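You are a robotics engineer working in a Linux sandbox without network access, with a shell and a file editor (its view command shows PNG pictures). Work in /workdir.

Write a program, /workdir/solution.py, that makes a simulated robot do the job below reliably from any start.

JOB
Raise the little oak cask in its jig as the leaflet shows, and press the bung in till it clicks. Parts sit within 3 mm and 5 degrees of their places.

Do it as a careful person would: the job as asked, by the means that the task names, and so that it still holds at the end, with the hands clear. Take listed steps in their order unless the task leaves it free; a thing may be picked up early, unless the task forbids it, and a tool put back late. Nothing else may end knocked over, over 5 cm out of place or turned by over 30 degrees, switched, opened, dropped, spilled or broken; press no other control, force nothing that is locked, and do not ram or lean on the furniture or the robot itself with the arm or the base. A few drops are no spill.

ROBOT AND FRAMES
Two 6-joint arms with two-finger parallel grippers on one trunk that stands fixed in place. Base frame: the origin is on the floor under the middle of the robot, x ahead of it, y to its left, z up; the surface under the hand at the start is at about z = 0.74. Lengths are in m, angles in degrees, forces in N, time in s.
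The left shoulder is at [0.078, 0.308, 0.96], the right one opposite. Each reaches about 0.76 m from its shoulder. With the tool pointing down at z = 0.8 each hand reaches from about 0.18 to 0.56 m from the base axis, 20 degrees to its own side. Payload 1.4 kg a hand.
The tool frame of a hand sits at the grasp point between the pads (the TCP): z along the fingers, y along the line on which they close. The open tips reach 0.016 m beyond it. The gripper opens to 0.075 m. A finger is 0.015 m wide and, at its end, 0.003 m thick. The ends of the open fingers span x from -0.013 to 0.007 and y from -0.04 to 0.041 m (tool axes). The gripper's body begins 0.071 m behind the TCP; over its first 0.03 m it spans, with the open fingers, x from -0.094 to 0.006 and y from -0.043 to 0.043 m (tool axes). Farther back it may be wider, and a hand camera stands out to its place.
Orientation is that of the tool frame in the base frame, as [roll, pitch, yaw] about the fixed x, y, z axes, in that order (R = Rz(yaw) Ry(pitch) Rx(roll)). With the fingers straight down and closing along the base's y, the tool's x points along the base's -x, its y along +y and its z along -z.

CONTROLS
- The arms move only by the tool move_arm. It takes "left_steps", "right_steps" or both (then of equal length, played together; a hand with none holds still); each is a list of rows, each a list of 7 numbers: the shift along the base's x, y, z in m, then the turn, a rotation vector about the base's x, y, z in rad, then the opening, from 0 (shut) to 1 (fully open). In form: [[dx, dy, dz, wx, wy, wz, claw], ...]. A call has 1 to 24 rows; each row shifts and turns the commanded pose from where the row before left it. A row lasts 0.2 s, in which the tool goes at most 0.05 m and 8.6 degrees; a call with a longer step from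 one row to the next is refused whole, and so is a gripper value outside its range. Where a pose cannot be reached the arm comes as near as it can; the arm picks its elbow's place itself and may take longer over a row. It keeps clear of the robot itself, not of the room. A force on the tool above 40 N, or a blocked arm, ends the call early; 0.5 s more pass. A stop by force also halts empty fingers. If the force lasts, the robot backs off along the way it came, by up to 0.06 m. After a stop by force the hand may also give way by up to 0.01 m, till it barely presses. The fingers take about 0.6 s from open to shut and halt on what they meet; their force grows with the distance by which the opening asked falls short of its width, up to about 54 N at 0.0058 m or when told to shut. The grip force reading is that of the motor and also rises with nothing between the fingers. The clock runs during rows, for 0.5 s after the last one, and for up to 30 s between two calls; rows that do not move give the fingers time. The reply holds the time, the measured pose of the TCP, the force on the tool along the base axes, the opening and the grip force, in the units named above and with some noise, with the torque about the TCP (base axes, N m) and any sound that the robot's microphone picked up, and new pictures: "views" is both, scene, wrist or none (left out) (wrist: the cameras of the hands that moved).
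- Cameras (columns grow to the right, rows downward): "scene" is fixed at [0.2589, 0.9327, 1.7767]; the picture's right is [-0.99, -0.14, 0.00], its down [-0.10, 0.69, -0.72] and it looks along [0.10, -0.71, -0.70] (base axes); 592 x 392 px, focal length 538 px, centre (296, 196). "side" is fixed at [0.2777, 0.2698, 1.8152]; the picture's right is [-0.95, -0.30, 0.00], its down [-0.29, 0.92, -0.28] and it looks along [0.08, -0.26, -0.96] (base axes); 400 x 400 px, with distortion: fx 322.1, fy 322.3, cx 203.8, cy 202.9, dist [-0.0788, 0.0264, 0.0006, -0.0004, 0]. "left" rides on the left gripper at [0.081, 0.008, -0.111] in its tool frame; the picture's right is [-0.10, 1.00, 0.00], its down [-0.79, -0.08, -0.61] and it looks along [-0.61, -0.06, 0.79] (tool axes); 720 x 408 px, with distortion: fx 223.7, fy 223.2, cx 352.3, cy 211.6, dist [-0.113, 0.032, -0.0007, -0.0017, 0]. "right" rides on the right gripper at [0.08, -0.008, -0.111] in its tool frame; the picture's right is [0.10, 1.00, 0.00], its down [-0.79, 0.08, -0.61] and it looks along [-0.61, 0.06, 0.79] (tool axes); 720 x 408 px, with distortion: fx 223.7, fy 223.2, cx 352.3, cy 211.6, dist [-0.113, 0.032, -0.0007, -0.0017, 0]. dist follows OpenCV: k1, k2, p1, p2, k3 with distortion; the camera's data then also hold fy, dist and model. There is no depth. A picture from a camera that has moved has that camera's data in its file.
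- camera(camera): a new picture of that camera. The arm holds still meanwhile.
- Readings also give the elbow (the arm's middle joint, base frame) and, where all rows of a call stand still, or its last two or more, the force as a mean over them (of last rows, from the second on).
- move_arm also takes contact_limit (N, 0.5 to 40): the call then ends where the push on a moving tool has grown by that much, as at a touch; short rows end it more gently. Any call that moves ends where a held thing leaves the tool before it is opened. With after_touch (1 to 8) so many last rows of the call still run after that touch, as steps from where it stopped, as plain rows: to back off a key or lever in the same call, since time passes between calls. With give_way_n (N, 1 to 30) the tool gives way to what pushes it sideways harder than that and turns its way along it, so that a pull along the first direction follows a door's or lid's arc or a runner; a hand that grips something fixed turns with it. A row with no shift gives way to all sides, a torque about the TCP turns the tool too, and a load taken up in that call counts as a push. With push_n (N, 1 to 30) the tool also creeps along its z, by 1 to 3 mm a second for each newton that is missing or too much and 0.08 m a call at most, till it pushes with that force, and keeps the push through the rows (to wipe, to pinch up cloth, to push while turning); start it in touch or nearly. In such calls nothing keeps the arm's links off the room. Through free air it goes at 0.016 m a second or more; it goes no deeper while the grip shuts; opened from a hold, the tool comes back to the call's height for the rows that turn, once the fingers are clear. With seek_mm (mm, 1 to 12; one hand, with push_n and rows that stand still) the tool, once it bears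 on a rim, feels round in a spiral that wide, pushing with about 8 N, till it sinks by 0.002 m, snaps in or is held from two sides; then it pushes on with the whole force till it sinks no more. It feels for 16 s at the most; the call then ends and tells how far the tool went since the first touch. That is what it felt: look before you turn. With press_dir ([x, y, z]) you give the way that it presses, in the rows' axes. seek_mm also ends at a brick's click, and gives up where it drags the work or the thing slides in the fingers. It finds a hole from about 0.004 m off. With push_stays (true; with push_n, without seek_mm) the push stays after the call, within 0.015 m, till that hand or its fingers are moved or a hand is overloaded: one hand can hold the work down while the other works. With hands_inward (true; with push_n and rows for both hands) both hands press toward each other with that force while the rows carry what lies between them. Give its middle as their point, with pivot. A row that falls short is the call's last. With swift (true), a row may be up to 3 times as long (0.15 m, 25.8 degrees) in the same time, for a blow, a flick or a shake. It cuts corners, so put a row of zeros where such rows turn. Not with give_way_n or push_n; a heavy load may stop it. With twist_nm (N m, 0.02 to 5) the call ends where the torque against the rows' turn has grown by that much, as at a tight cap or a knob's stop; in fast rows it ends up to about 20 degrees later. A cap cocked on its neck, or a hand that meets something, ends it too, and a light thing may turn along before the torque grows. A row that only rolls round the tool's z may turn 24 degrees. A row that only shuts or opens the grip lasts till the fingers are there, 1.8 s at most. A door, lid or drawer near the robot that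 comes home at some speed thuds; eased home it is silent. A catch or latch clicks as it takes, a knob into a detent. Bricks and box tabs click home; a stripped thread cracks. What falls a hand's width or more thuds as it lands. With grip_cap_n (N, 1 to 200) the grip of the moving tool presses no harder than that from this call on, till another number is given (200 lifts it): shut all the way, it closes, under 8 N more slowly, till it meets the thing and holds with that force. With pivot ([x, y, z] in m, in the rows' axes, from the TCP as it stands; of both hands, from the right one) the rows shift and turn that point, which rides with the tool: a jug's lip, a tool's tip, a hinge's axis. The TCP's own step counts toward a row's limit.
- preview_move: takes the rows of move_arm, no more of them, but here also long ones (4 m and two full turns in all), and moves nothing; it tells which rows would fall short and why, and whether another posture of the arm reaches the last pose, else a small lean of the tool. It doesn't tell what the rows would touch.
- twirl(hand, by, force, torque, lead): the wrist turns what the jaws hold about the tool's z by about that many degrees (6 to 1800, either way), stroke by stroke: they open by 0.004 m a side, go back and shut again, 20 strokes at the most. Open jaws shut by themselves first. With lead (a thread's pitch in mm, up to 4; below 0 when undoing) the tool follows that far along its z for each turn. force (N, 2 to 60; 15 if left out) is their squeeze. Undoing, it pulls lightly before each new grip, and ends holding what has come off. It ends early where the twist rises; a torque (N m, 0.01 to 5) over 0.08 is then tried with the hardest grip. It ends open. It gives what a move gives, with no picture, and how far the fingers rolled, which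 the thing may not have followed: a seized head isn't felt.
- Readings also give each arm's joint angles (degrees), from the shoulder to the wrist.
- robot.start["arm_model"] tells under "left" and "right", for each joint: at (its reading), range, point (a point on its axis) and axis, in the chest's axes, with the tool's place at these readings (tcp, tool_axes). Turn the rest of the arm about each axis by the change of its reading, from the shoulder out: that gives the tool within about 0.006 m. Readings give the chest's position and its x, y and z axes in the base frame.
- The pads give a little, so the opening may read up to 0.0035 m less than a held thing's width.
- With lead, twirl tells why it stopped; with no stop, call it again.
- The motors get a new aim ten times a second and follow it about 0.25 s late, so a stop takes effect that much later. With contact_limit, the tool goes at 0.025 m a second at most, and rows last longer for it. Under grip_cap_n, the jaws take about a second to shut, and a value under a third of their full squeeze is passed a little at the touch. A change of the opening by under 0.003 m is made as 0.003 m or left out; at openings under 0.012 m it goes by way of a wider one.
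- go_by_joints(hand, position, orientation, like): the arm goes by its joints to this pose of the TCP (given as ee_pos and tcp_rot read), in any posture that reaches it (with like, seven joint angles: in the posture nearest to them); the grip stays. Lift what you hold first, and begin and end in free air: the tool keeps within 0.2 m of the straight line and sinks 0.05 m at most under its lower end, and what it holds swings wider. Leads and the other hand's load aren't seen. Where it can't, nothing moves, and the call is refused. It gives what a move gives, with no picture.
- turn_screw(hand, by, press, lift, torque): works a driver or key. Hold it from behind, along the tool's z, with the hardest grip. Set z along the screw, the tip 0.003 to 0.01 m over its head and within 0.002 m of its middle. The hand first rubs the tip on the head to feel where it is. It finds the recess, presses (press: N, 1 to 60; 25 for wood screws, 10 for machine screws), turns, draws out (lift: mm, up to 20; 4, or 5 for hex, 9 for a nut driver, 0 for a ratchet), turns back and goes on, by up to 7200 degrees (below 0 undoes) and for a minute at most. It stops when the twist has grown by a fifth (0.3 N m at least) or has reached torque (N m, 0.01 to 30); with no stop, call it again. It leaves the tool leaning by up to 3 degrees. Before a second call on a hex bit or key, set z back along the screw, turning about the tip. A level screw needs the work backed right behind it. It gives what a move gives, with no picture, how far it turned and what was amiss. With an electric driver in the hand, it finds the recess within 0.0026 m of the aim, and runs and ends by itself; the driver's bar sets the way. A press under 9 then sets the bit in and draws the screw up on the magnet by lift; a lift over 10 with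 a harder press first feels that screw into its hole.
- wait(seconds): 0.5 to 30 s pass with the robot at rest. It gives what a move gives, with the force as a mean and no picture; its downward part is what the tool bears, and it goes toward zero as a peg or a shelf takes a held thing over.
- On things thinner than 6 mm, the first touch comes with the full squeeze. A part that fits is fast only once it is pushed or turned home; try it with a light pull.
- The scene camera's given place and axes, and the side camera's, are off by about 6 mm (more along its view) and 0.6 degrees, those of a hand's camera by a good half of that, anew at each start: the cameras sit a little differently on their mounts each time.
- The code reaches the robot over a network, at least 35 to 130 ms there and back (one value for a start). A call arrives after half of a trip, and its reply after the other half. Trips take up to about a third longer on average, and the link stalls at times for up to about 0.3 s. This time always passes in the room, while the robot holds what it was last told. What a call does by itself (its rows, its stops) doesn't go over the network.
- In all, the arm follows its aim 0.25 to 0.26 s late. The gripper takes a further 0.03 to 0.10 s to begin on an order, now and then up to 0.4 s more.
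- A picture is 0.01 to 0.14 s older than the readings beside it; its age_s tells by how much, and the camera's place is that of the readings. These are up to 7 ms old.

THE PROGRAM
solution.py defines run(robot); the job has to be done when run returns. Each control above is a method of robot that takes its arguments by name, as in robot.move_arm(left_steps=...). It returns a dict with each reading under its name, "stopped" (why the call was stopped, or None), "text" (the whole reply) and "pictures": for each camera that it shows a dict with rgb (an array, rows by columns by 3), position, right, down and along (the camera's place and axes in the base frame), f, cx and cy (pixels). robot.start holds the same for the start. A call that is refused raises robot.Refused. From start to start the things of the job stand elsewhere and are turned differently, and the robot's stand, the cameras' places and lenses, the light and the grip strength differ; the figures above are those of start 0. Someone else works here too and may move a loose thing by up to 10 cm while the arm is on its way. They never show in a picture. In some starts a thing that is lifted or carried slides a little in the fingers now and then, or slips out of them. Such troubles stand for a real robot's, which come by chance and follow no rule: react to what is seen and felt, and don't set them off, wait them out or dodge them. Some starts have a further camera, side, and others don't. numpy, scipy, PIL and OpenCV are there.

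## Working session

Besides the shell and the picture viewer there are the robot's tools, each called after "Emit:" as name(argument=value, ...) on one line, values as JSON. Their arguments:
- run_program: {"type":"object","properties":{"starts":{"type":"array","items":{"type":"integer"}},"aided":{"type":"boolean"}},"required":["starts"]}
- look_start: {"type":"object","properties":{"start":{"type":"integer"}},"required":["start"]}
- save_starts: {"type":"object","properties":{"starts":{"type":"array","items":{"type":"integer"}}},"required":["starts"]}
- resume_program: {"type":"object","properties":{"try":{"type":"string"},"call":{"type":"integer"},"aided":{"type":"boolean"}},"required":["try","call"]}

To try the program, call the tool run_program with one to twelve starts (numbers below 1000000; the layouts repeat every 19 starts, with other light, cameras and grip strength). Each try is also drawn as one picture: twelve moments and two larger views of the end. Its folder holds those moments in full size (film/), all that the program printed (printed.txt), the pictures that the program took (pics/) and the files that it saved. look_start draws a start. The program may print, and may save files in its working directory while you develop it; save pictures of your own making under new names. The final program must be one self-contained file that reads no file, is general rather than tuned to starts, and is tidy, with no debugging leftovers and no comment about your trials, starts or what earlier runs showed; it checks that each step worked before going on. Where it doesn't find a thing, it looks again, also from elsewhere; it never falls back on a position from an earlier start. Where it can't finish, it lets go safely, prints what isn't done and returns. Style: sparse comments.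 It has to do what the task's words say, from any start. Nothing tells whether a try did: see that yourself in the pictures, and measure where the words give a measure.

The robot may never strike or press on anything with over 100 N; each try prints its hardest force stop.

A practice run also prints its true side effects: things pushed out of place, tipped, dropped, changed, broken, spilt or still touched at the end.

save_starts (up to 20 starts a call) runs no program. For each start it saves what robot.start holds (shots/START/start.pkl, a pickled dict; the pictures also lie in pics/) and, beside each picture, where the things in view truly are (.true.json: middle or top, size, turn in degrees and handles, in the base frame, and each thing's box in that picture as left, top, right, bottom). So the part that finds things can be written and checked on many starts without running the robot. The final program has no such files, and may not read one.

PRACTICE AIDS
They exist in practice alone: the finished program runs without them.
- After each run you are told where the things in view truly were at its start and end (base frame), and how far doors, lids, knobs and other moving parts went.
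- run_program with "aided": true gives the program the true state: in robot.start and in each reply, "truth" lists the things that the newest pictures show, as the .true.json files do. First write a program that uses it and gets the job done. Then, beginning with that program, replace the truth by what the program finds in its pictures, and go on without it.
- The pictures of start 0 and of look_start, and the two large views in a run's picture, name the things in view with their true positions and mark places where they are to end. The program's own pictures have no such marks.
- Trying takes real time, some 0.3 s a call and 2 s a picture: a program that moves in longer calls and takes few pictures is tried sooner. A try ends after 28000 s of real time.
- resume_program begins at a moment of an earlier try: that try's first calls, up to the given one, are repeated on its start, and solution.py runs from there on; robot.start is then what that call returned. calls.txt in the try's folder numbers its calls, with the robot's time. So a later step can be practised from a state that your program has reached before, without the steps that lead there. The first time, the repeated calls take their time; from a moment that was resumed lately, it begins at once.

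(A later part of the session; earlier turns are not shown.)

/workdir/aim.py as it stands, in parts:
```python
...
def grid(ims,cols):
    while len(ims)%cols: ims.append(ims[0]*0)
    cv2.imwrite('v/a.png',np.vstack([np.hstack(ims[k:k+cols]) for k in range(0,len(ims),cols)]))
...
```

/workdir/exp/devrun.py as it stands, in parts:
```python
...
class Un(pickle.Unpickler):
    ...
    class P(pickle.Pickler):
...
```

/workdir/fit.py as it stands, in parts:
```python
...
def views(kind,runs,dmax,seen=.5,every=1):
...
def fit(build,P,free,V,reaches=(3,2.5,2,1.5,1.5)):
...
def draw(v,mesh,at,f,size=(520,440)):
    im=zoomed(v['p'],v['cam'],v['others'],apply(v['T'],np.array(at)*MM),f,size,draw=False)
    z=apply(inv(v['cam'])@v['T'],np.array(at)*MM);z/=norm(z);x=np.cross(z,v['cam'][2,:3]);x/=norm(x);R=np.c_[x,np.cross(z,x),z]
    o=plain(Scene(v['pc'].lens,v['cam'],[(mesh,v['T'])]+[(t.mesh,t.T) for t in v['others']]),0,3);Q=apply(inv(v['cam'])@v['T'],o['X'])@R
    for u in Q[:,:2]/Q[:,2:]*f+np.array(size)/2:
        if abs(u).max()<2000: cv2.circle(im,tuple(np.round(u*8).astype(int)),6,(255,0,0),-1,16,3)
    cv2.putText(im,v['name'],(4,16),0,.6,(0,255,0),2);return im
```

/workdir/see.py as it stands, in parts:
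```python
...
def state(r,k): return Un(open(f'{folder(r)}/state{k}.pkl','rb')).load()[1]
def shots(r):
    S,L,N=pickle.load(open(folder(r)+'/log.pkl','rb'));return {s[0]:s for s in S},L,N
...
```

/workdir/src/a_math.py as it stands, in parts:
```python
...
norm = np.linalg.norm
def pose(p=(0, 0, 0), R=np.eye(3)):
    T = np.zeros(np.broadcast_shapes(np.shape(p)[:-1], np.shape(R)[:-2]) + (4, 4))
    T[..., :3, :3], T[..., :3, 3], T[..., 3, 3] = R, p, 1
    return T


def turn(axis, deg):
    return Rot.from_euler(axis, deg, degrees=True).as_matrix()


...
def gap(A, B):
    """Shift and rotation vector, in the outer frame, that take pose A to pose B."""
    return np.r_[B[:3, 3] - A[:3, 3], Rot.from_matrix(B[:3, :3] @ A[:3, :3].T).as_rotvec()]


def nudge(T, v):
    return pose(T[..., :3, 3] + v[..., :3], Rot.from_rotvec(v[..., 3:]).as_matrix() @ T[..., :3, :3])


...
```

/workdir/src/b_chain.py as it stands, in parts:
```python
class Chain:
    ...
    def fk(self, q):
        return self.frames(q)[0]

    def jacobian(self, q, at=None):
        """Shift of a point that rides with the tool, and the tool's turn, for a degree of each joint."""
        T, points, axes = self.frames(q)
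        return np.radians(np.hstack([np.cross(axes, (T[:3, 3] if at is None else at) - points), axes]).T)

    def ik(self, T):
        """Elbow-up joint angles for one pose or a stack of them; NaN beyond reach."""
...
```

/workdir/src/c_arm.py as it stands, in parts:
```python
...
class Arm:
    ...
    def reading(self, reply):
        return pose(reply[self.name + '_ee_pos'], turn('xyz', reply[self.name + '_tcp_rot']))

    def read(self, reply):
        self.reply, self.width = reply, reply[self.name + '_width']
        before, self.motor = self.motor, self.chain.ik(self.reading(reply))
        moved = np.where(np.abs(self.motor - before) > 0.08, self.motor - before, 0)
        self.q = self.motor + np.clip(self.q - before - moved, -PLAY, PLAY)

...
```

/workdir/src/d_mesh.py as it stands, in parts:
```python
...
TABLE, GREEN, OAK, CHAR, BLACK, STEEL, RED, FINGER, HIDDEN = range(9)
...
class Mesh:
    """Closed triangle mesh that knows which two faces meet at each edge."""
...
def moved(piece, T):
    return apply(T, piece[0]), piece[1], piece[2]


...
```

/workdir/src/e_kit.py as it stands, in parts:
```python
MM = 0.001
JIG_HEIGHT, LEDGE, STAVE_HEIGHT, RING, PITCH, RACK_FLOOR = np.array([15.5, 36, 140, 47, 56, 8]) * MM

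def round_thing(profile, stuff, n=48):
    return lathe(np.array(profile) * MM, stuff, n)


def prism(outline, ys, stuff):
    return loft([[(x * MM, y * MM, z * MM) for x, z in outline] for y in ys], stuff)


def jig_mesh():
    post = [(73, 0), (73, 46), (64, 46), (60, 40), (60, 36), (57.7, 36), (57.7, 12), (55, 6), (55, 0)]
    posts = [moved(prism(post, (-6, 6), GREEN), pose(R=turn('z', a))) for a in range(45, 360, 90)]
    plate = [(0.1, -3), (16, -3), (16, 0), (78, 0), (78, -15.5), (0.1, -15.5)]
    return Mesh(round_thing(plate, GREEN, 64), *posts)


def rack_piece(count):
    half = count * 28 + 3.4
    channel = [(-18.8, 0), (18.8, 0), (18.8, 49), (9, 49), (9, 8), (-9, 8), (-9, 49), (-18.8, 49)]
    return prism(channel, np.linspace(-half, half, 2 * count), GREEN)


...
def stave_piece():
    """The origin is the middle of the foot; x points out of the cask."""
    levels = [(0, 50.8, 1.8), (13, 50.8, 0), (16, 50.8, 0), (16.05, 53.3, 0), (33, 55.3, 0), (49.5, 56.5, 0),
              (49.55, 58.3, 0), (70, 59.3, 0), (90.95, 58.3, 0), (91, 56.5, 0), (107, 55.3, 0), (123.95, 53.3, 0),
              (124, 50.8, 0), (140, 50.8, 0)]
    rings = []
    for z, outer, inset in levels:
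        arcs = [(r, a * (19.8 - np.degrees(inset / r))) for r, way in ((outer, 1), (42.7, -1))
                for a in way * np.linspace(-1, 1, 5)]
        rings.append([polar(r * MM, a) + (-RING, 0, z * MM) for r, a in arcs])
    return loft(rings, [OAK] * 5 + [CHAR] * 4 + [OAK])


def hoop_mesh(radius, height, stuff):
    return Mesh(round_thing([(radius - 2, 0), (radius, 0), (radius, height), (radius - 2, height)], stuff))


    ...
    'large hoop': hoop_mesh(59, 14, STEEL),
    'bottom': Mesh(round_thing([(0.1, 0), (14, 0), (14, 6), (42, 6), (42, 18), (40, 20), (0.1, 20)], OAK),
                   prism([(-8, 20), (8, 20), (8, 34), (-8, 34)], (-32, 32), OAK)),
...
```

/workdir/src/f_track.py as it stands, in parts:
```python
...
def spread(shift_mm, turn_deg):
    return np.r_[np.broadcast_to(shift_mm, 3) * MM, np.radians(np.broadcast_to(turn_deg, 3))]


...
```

View /workdir/v/a.png

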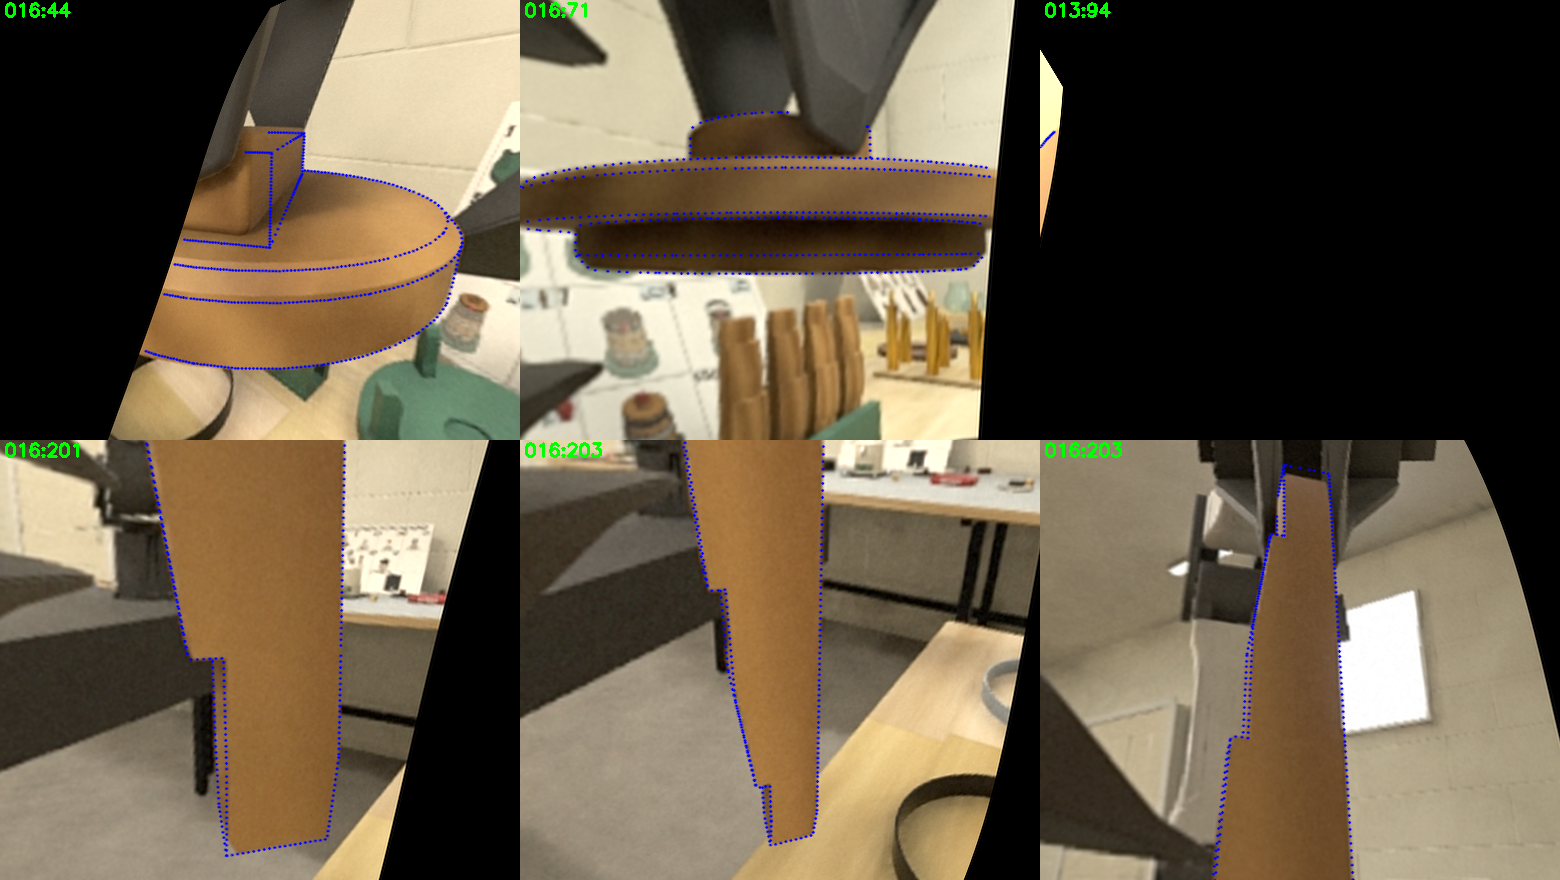

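```bash
cd /workdir && export OMP_NUM_THREADS=1 && cat > fit2.py <<'E'
from fit import *
R=['016','012','013','015','014'];ims=[]
near=lambda V:sorted(V,key=lambda v:norm(v['rel'][:3,3]))
def b(P):
    post=[(P['po'],0),(P['po'],P['pt']),(P['r4'],P['pt']),(P['r3'],P['z3']),(P['r3'],P['zl']),(P['r2'],P['zl']),(P['r2'],P['z2']),(P['r1'],P['z1']),(P['r1'],0)]
    posts=[moved(prism(post,(-P['w'],P['w']),GREEN),pose(R=turn('z',a))) for a in range(45,360,90)]
    return [round_thing([(0.1,-P['rd']),(P['rr'],-P['rd']),(P['rt'],0),(78,0),(78,-P['h']),(0.1,-P['h'])],GREEN,64)]+posts
V=views('jig',R,.3,.4);P=dict(po=73,pt=46,r4=64,r3=60,z3=40,zl=36,r2=57.7,z2=12,r1=55,z1=6,w=6,rd=4,rr=15.5,rt=16.5,h=15.5)
m=fit(b,P,list(P),V);print([v['name'] for v in near(V)[:10]])
ims+=[draw(v,m,(0,0,10),500) for v in near(V) if v['name'][:3]=='012'][:2]
V=views('bung',R,.22,.4);P=dict(r0=9,r1=11,z1=8,z2=15,r2=14,c=1,h=28)
m=fit(lambda P:[round_thing([(0.1,0),(P['r0'],0),(P['r1'],P['z1']),(P['r1'],P['z2']),(P['r2'],P['z2']),(P['r2'],P['h']-P['c']),(P['r2']-P['c'],P['h']),(0.1,P['h'])],RED,24)],P,list(P),V)
ims+=[draw(v,m,(0,0,14),1500) for v in near(V)[:1]]
for kind,n in(('long rack',5),('short rack',4)):
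    V=views(kind,R,.3,.4);P=dict(w=18.8,s=9,h=49,f=8,l=n*28+3.4)
    m=fit(lambda P:[prism([(-P['w'],0),(P['w'],0),(P['w'],P['h']),(P['s'],P['h']),(P['s'],P['f']),(-P['s'],P['f']),(-P['s'],P['h']),(-P['w'],P['h'])],np.linspace(-P['l'],P['l'],2*n),GREEN)],P,list(P),V)
    ims+=[draw(v,m,(0,0,30),400) for v in near(V)[:1]]
grid(ims,3)
E
time python3 fit2.py
```

```text
13 views, med 0.15 po=73.12(0.07) pt=46.07(0.13) r4=64.10(0.18) r3=60.37(0.27) z3=39.95(0.60) zl=36.08(0.30) r2=57.98(0.11) z2=12.21(0.90) r1=55.40(0.24) z1=5.99(0.83) w=5.99(0.06) rd=4.05(0.70) rr=15.53(0.76) rt=16.42(0.29) h=15.72(0.14)
['012:60', '013:87', '012:46', '013:85', '012:44', '013:133', '014:157', '012:68', '012:66', '014:155']
3 views, med 0.15 r0=8.39(0.61) r1=11.22(0.63) z1=7.84(1.41) z2=14.93(0.80) r2=13.84(0.19) c=0.12(0.24) h=27.23(0.75)
9 views, med 0.12 w=18.81(0.16) s=8.54(0.19) h=49.31(0.24) f=8.24(0.60) l=143.30(0.66)
7 views, med 0.13 w=18.68(0.17) s=8.27(0.19) h=49.14(0.27) f=8.48(0.58) l=115.24(0.56)/workdir/zv.py:5: RuntimeWarning: invalid value encountered in divide
  m=L.pixels(X).astype('f4');im=cv2.remap(p['rgb'],m[...,0],m[...,1],cv2.INTER_LANCZOS4)[...,::-1].astype('f4');im=(255*(im/np.percentile(im,99.5)).clip(0,1)**.8).astype('u1')
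/workdir/zv.py:5: RuntimeWarning: invalid value encountered in cast
  m=L.pixels(X).astype('f4');im=cv2.remap(p['rgb'],m[...,0],m[...,1],cv2.INTER_LANCZOS4)[...,::-1].astype('f4');im=(255*(im/np.percentile(im,99.5)).clip(0,1)**.8).astype('u1')

real	0m9.869s
user	0m9.693s
sys	0m0.215s
```

View /workdir/v/a.png

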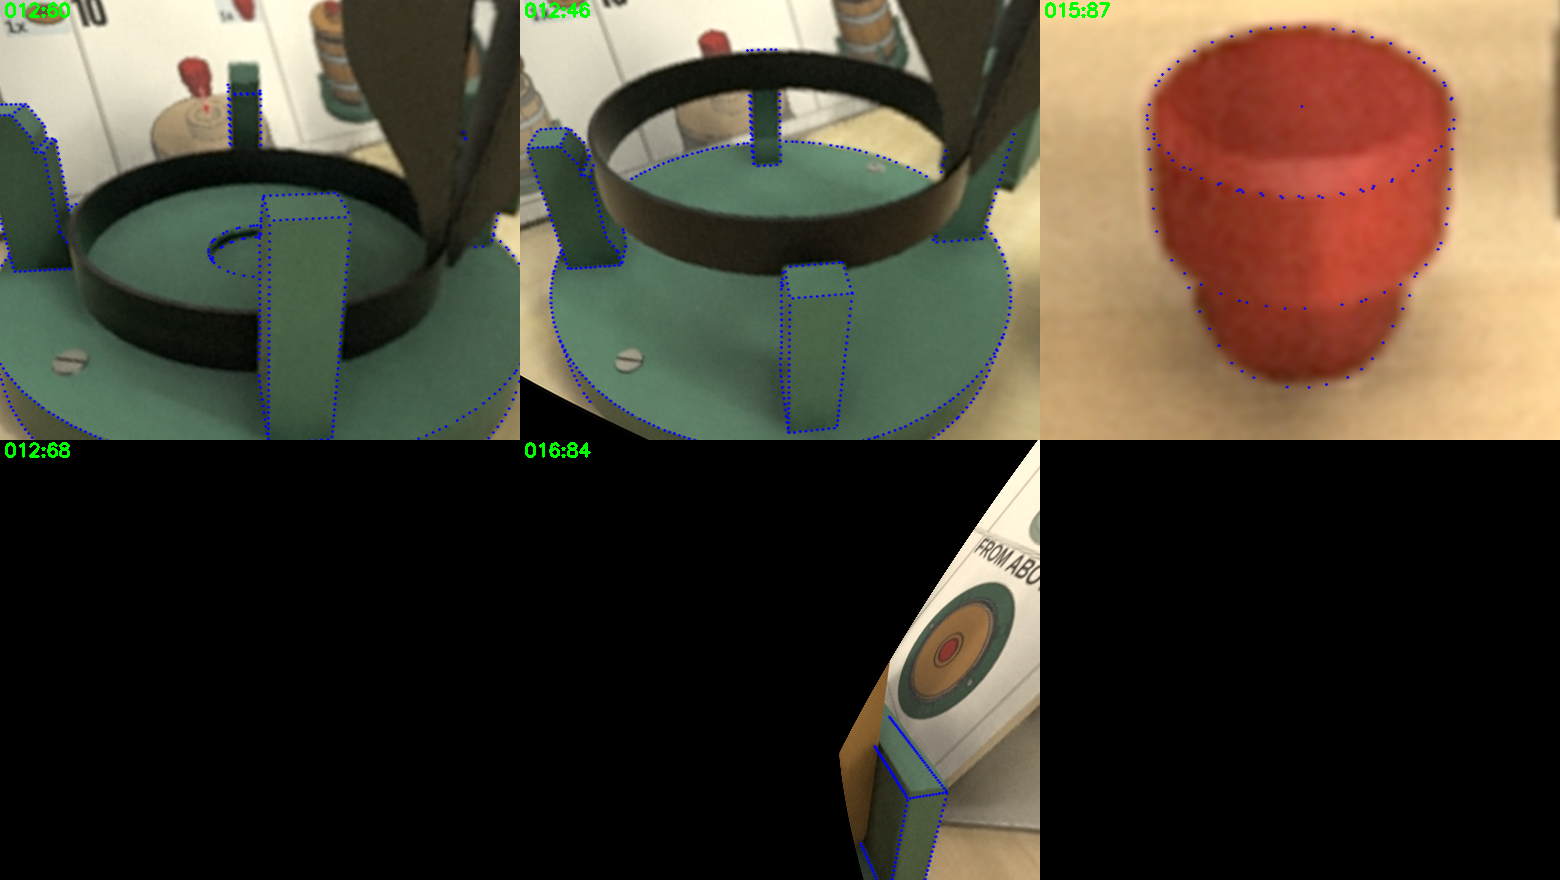

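```bash
cd /workdir && export OMP_NUM_THREADS=1 && python3 - <<'E'
s=open('src/e_kit.py').read()
s=s.replace("np.array([15.5, 36, 140, 47, 56, 8])","np.array([16, 36, 140, 47, 56, 8])")
s=s.replace("post = [(73, 0), (73, 46), (64, 46), (60, 40), (60, 36), (57.7, 36), (57.7, 12), (55, 6), (55, 0)]","post = [(73, 0), (73, 46), (64, 46), (60.4, 40), (60.4, 36), (58, 36), (58, 12), (55.4, 6), (55.4, 0)]")
s=s.replace("plate = [(0.1, -3), (16, -3), (16, 0), (78, 0), (78, -15.5), (0.1, -15.5)]","plate = [(0.1, -4), (15.5, -4), (16.4, 0), (78, 0), (78, -15.8), (0.1, -15.8)]")
s=s.replace("(18.8, 49), (9, 49), (9, 8), (-9, 8), (-9, 49), (-18.8, 49)]","(18.8, 49.3), (8.4, 49.3), (8.4, 8), (-8.4, 8), (-8.4, 49.3), (-18.8, 49.3)]")
a=s.index("    levels = [(0, 50.8, 1.8)");b=s.index("    rings = []")
s=s[:a]+"""    levels = [(0, 50.9, 2), (8, 51, 0), (15.8, 51, 0), (15.85, 53.4, 0), (33, 55.8, 0), (50, 56.2, 0),
              (50.05, 58.4, 0), (70, 59.7, 0), (90, 58.4, 0), (90.05, 56.2, 0), (107, 55.8, 0), (124.15, 53.4, 0),
              (124.2, 51, 0), (140, 51, 0)]
"""+s[b:]
s=s.replace("(19.8 - np","(19.9 - np").replace("radius - 2,","radius - 1.7,")
a=s.index("    'bottom': Mesh");b=s.index("}\nSLOTS")
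s=s[:a]+"""    'bottom': Mesh(round_thing([(0.1, 0), (14, 0), (14, 8.5), (42, 8.5), (42, 18), (39.3, 20.7), (0.1, 20.7)], OAK),
                   prism([(-7.8, 20.7), (7.8, 20.7), (7.8, 34), (-7.8, 34)], (-31.6, 31.6), OAK)),
    'head': Mesh(round_thing([(11.6, 0), (39.3, 0), (42, 2.7), (42, 8), (52.5, 8), (52.5, 13.6), (51.2, 15.1),
                              (19.7, 15.1), (19.7, 29), (11.6, 29)], OAK)),
    'bung': Mesh(round_thing([(0.1, 0), (8.5, 0), (11.2, 8), (11.2, 15), (13.9, 15), (13.9, 27.6), (0.1, 27.6)], RED, 24)),
"""+s[b:]
open('src/e_kit.py','w').write(s)
E
python3 - <<'E'
from see import *
np.set_printoptions(precision=1,linewidth=220)
b=state('014',4);ch=b.left.chain
S,L,N=shots('014');aim=b.left.aim;prev=None
for i,(k,r) in enumerate(L):
    n=134+i;qs=[]
    for v in k['left_steps']: aim=nudge(aim,np.array(v[:6]));qs.append(ch.ik(aim))
    m=ch.ik(pose(r['left_ee_pos'],turn('xyz',r['left_tcp_rot'])))
    if prev is not None and n>155 and len(qs)>2 and n<176: print(n,len(qs),'q3 %.0f'%m[2],'rest-m',qs[-1]-prev,'kick',max(qs,key=lambda q:norm(q-qs[-1]))-qs[-1],'moved',m-prev)
    prev=m
E
```

```text
156 11 q3 24 rest-m [  4.3  18.1 -29.5  19.6   9.1  -3.3] kick [ -3.9 -16.9  28.3 -18.8  -8.6   2.7] moved [  3.9  17.2 -29.4  20.    8.8  -2.9]
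158 4 q3 20 rest-m [ 0.1  0.3 -0.4 -1.  -1.   0.1] kick [-0.   2.2  0.  -2.8 -2.  -0. ] moved [-0.1  1.  -3.6  1.1 -0.8  0. ]
159 4 q3 21 rest-m [ 0.1  1.2 -0.5 -0.  -0.   0.6] kick [-0.   2.6  0.  -0.   0.   1.6] moved [-0.1  0.7  0.5  0.  -0.1  0.4]
160 4 q3 20 rest-m [ 0.1  0.3 -0.5 -0.4 -0.  -0.1] kick [ 0.   2.   0.  -2.5  0.  -1. ] moved [-0.1  0.3 -0.6 -0.1 -0.  -0.4]
161 4 q3 20 rest-m [ 0.1  0.3 -0.5 -0.  -0.   0.7] kick [-0.   1.8  0.  -0.  -0.   1.9] moved [ 0.   0.3 -0.5  0.4  0.   0.9]
162 4 q3 18 rest-m [ 0.1  0.1 -0.5  0.  -0.  -0.5] kick [ 0.   0.  -0.   0.   0.  -1.5] moved [-0.   0.8 -1.8  1.  -0.  -1. ]
163 4 q3 21 rest-m [ 0.1  0.3 -0.7  0.1 -0.2  0.3] kick [-0.   1.5  0.  -0.  -1.3  1. ] moved [ 0.1 -1.5  3.  -1.5  0.   0.3]
165 4 q3 20 rest-m [ 0.1  0.1 -0.5 -0.2 -0.  -0.3] kick [ 0.  -0.   0.  -2.4 -0.  -0.7] moved [ 0.1  0.5 -1.1  0.5  0.  -0.1]
166 4 q3 19 rest-m [ 0.1  0.3 -0.5  0.  -0.  -0.5] kick [ 0.   2.  -0.   0.   0.  -1.3] moved [ 0.   0.2 -0.4  0.2 -0.1 -0.6]
167 4 q3 19 rest-m [ 0.1  0.3 -0.6  0.   0.3  0.1] kick [ 0.   2.  -0.  -0.   1.6  0. ] moved [-0.   0.   0.1 -0.1  0.6  0.1]
168 4 q3 22 rest-m [ 0.1  0.2 -0.5  0.  -0.5  0.1] kick [-0.  2. -0.  0. -2. -0.] moved [-0.1 -0.1  2.7 -1.4 -0.5 -0.1]
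169 6 q3 18 rest-m [ 0.1 -1.1 -0.4 -0.2 -0.2  0.1] kick [-0.  -4.8  0.  -2.6 -1.5  0. ] moved [ 0.  -0.4 -3.5  1.2 -0.4 -0.2]
170 4 q3 20 rest-m [ 0.1  1.2 -0.6  0.6  0.5  0.6] kick [-0.   3.3  0.   1.4  1.7  1.5] moved [ 0.   0.8  1.6 -0.3  0.6  0.6]
172 6 q3 18 rest-m [ 0.1 -0.7 -0.5  0.  -0.7 -0.4] kick [ 0.  -5.1 -0.   0.  -2.2 -1. ] moved [-0.1 -0.6 -1.6  0.9 -1.3 -0.7]
173 4 q3 16 rest-m [ 0.1  1.  -0.6  0.1  0.6  0.1] kick [ 0.   3.6 -0.   0.   1.8  0. ] moved [-0.   2.3 -1.8  0.8  0.7 -0. ]
174 6 q3 19 rest-m [ 0.1 -0.3 -1.1  0.3 -0.   0.7] kick [ 0.  -4.8  4.5 -2.2 -0.1  0.5] moved [-0.  -4.   2.9 -1.2  0.   0.9]
175 4 q3 21 rest-m [ 0.1  2.1 -0.5  0.  -0.  -0.7] kick [ 0.   3.3 -0.   0.   0.  -1.3] moved [-0.   1.7  1.3 -0.5 -0.1 -0.7]
```

```bash
cd /workdir && export OMP_NUM_THREADS=1 && python3 - <<'E'
from see import *
np.set_printoptions(precision=2,linewidth=220)
b=state('014',4);ch=b.left.chain
print(ch.length,np.degrees(ch.slant),'singular q3',90-np.degrees(ch.slant[1]-ch.slant[0]),ch.wrist,ch.point)
S,L,N=shots('014');aim=b.left.aim;prev=None
for i,(k,r) in enumerate(L):
    n=134+i
    for v in k['left_steps']: aim=nudge(aim,np.array(v[:6]))
    m=ch.ik(pose(r['left_ee_pos'],turn('xyz',r['left_tcp_rot'])));j=np.array(r['left_joint angles'])[ch.USED]
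    if n in(137,141,146,152,153,154) or 155<n<170: print(n,j,'ik-read',m-j,'aim-read',ch.ik(aim)-j,np.array(r['left_ft_force']))
print(b.left.lag,b.left.kick)
E
```

```text
[0.26 0.25 0.07] [-0.01 76.24 89.98] singular q3 13.75132585772242 [-0.04  0.   -0.17] [[0.06 0.3  0.92]
 [0.08 0.3  0.96]
 [0.08 0.3  1.22]
 [0.33 0.3  1.28]
 [0.4  0.3  1.32]
 [0.43 0.3  1.28]]
137 [  9.3  45.2  60.9  82.  133.6 104. ] ik-read [-0.01 -0.04 -0.01 -0.01 -0.03  0.02] aim-read [-0.32  0.79  0.08 -0.56 -0.73 -0.37] [-6.4  1.8 -0.8]
141 [  9.3  45.5  65.   77.1 133.5 103.6] ik-read [-0.   -0.06  0.11 -0.1  -0.06 -0.1 ] aim-read [ 0.06 -1.73  1.33 -1.    0.01 -0.15] [ 5.1 -1.6  0.7]
146 [  9.4  45.6  64.6  77.8 133.5 104.1] ik-read [-0.04 -0.15  0.24 -0.06 -0.03  0.04] aim-read [-0.03 -0.14 -0.04 -0.2   0.02  0.05] [-0.6  0.  -0.1]
152 [ 18.5  23.9  76.7  79.1 112.7 104.1] ik-read [-0.08 -0.13  0.17 -0.   -0.01 -0.01] aim-read [ 0.43  0.82 -0.84 -0.85 -0.74 -0.79] [-3.1  0.7 -1.7]
153 [21.7 36.1 63.7 52.8 73.9 17.9] ik-read [-0.01 -0.09  0.06 -0.03  0.    0.02] aim-read [ 0.39  1.17 -1.21 -1.54 -1.7  -2.13] [-5.8  2.4 -2.7]
154 [ 22.8  47.6  53.6  36.1  53.8 -31.6] ik-read [ 0.01 -0.01 -0.09  0.16 -0.02 -0.04] aim-read [-0.19  1.3  -1.33 -1.34 -0.28 -0.22] [-7.1  1.7 -1.4]
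156 [ 26.8  64.9  23.9  56.2  62.7 -34.4] ik-read [-0.04 -0.23  0.41 -0.16 -0.05 -0.04] aim-read [ 0.29  0.7   0.28 -0.56  0.25 -0.41] [-5.2  2.4 -1.1]
157 [ 26.8  64.9  23.9  56.3  62.7 -34.4] ik-read [-0.02  0.06 -0.21  0.15  0.02 -0.06] aim-read [ 0.29  0.7   0.28 -0.66  0.25 -0.41] [-5.3  2.1 -0.8]
158 [ 26.6  66.3  19.5  57.8  61.9 -34.4] ik-read [ 0.03 -0.36  0.63 -0.21  0.   -0.03] aim-read [ 0.23 -0.99  3.82 -2.31 -0.22 -0.01] [-3.   1.5 -0.5]
159 [ 26.5  67.6  18.7  58.6  61.9 -34. ] ik-read [ 0.01 -0.99  1.91 -0.99 -0.07 -0.02] aim-read [ 0.18 -0.5   0.95 -1.02 -0.02  0.12] [-2.1  1.3 -0.7]
160 [ 26.5  67.5  18.9  58.1  61.9 -34.4] ik-read [-0.05 -0.56  1.14 -0.64 -0.1   0.02] aim-read [ 0.06 -0.62  1.25 -0.85 -0.09  0.23] [-0.5 -0.1 -1.2]
161 [ 26.5  68.6  16.8  59.3  61.9 -33.5] ik-read [-0.01 -1.33  2.77 -1.44 -0.06  0.04] aim-read [-0.   -1.41  2.74 -1.84 -0.12 -0.19] [-1.   0.7 -0.2]
162 [ 26.5  69.3  15.3  60.1  61.9 -34.4] ik-read [-0.06 -1.19  2.43 -1.23 -0.1  -0.04] aim-read [ 0.04 -1.92  3.75 -2.23 -0.09  0.39] [-0.5  0.2 -0.2]
163 [ 26.5  68.1  17.7  58.9  61.8 -34.2] ik-read [-0.01 -1.46  3.02 -1.57  0.04  0.02] aim-read [-0.01  0.33 -0.68  0.09 -0.2   0.06] [-2.2  1.4 -0.2]
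164 [ 26.5  68.1  17.7  58.9  61.8 -34.2] ik-read [-0.01 -1.41  2.9  -1.49  0.04  0.02] aim-read [-0.01  0.33 -0.68  0.09 -0.2   0.06] [-1.4  1.5 -1.2]
165 [ 26.6  68.4  17.1  59.2  61.8 -34.4] ik-read [-0.04 -1.22  2.44 -1.26  0.08  0.07] aim-read [-0.06 -1.62  3.03 -1.99  0.02 -0.05] [-1.6  0.5 -0.3]
166 [ 26.6  68.1  17.7  58.9  61.8 -35. ] ik-read [-0.   -0.73  1.46 -0.71 -0.01  0.03] aim-read [ 0.01 -0.59  1.31 -0.94  0.05  0.2 ] [-1.4  1.2 -0.9]
167 [ 26.6  68.   18.1  58.7  62.3 -34.9] ik-read [-0.02 -0.59  1.19 -0.58  0.07 -0.  ] aim-read [ 0.05 -0.3   0.5  -0.48 -0.21 -0.02] [-1.8  0.8 -0.5]
168 [ 26.5  67.9  20.7  57.4  61.9 -35. ] ik-read [ 0.01 -0.64  1.25 -0.7  -0.04  0.04] aim-read [ 0.13 -0.26 -1.96  0.75 -0.02  0.15] [ 3.3 -2.2 -1.6]
169 [ 26.6  66.6  18.9  57.6  61.5 -35. ] ik-read [-0.06  0.22 -0.42  0.34  0.01 -0.12] aim-read [-0.04 -0.44  2.64 -1.08  0.15  0.09] [-1.   0.6  0.4]
[[-0.42 -1.17 -1.13 -0.94 -0.63 -0.58]
 [ 0.54  1.15  0.8   0.75  0.7   0.55]] [[0.5  3.53 1.5  1.58 0.73 0.62]
 [0.5  1.58 1.5  0.23 0.79 0.55]]
```

```bash
cd /workdir && export OMP_NUM_THREADS=1 && python3 - <<'E'
from see import *
np.set_printoptions(precision=3,linewidth=220)
b=state('016',2);S,L,N=shots('016')
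for h in b.left,b.right:
    ch=h.chain;G=[];Ex=[];D=[];prev=None
    for k,r in L:
        j=np.array(r[h.name+'_joint angles'])[ch.USED];T=h.reading(r);g=gap(ch.fk(j),T)/spread(1,1)
        if h.name+'_steps' in k and len(k[h.name+'_steps'])>2: G.append(g);Ex.append(norm(ch.jacobian(j),axis=1)*.029/spread(1,1))
        elif h.name+'_steps' not in k and prev is not None and abs(j-prev[0]).max()<.25: D.append(np.r_[j-prev[0],gap(prev[1],T)/spread(1,1)])
        prev=j,T
    print(h.name,'mean',np.mean(G,0),'sd',np.std(G,0),'rounding',np.sqrt(np.mean(np.square(Ex),0)),'\n still',np.std(D,0)/1.414)
E
```

```text
left mean [-0.18   0.176  0.002  0.006 -0.012 -0.005] sd [0.214 0.218 0.288 0.044 0.04  0.047] rounding [0.203 0.221 0.251 0.036 0.047 0.04 ] 
 still [0.021 0.033 0.042 0.018 0.011 0.015 0.088 0.118 0.201 0.037 0.037 0.02 ]
right mean [-0.228  0.267 -0.013  0.011 -0.006  0.015] sd [0.298 0.254 0.272 0.047 0.062 0.055] rounding [0.226 0.215 0.244 0.031 0.049 0.041] 
 still [0.024 0.027 0.041 0.022 0.022 0.016 0.195 0.109 0.162 0.02  0.041 0.028]
```

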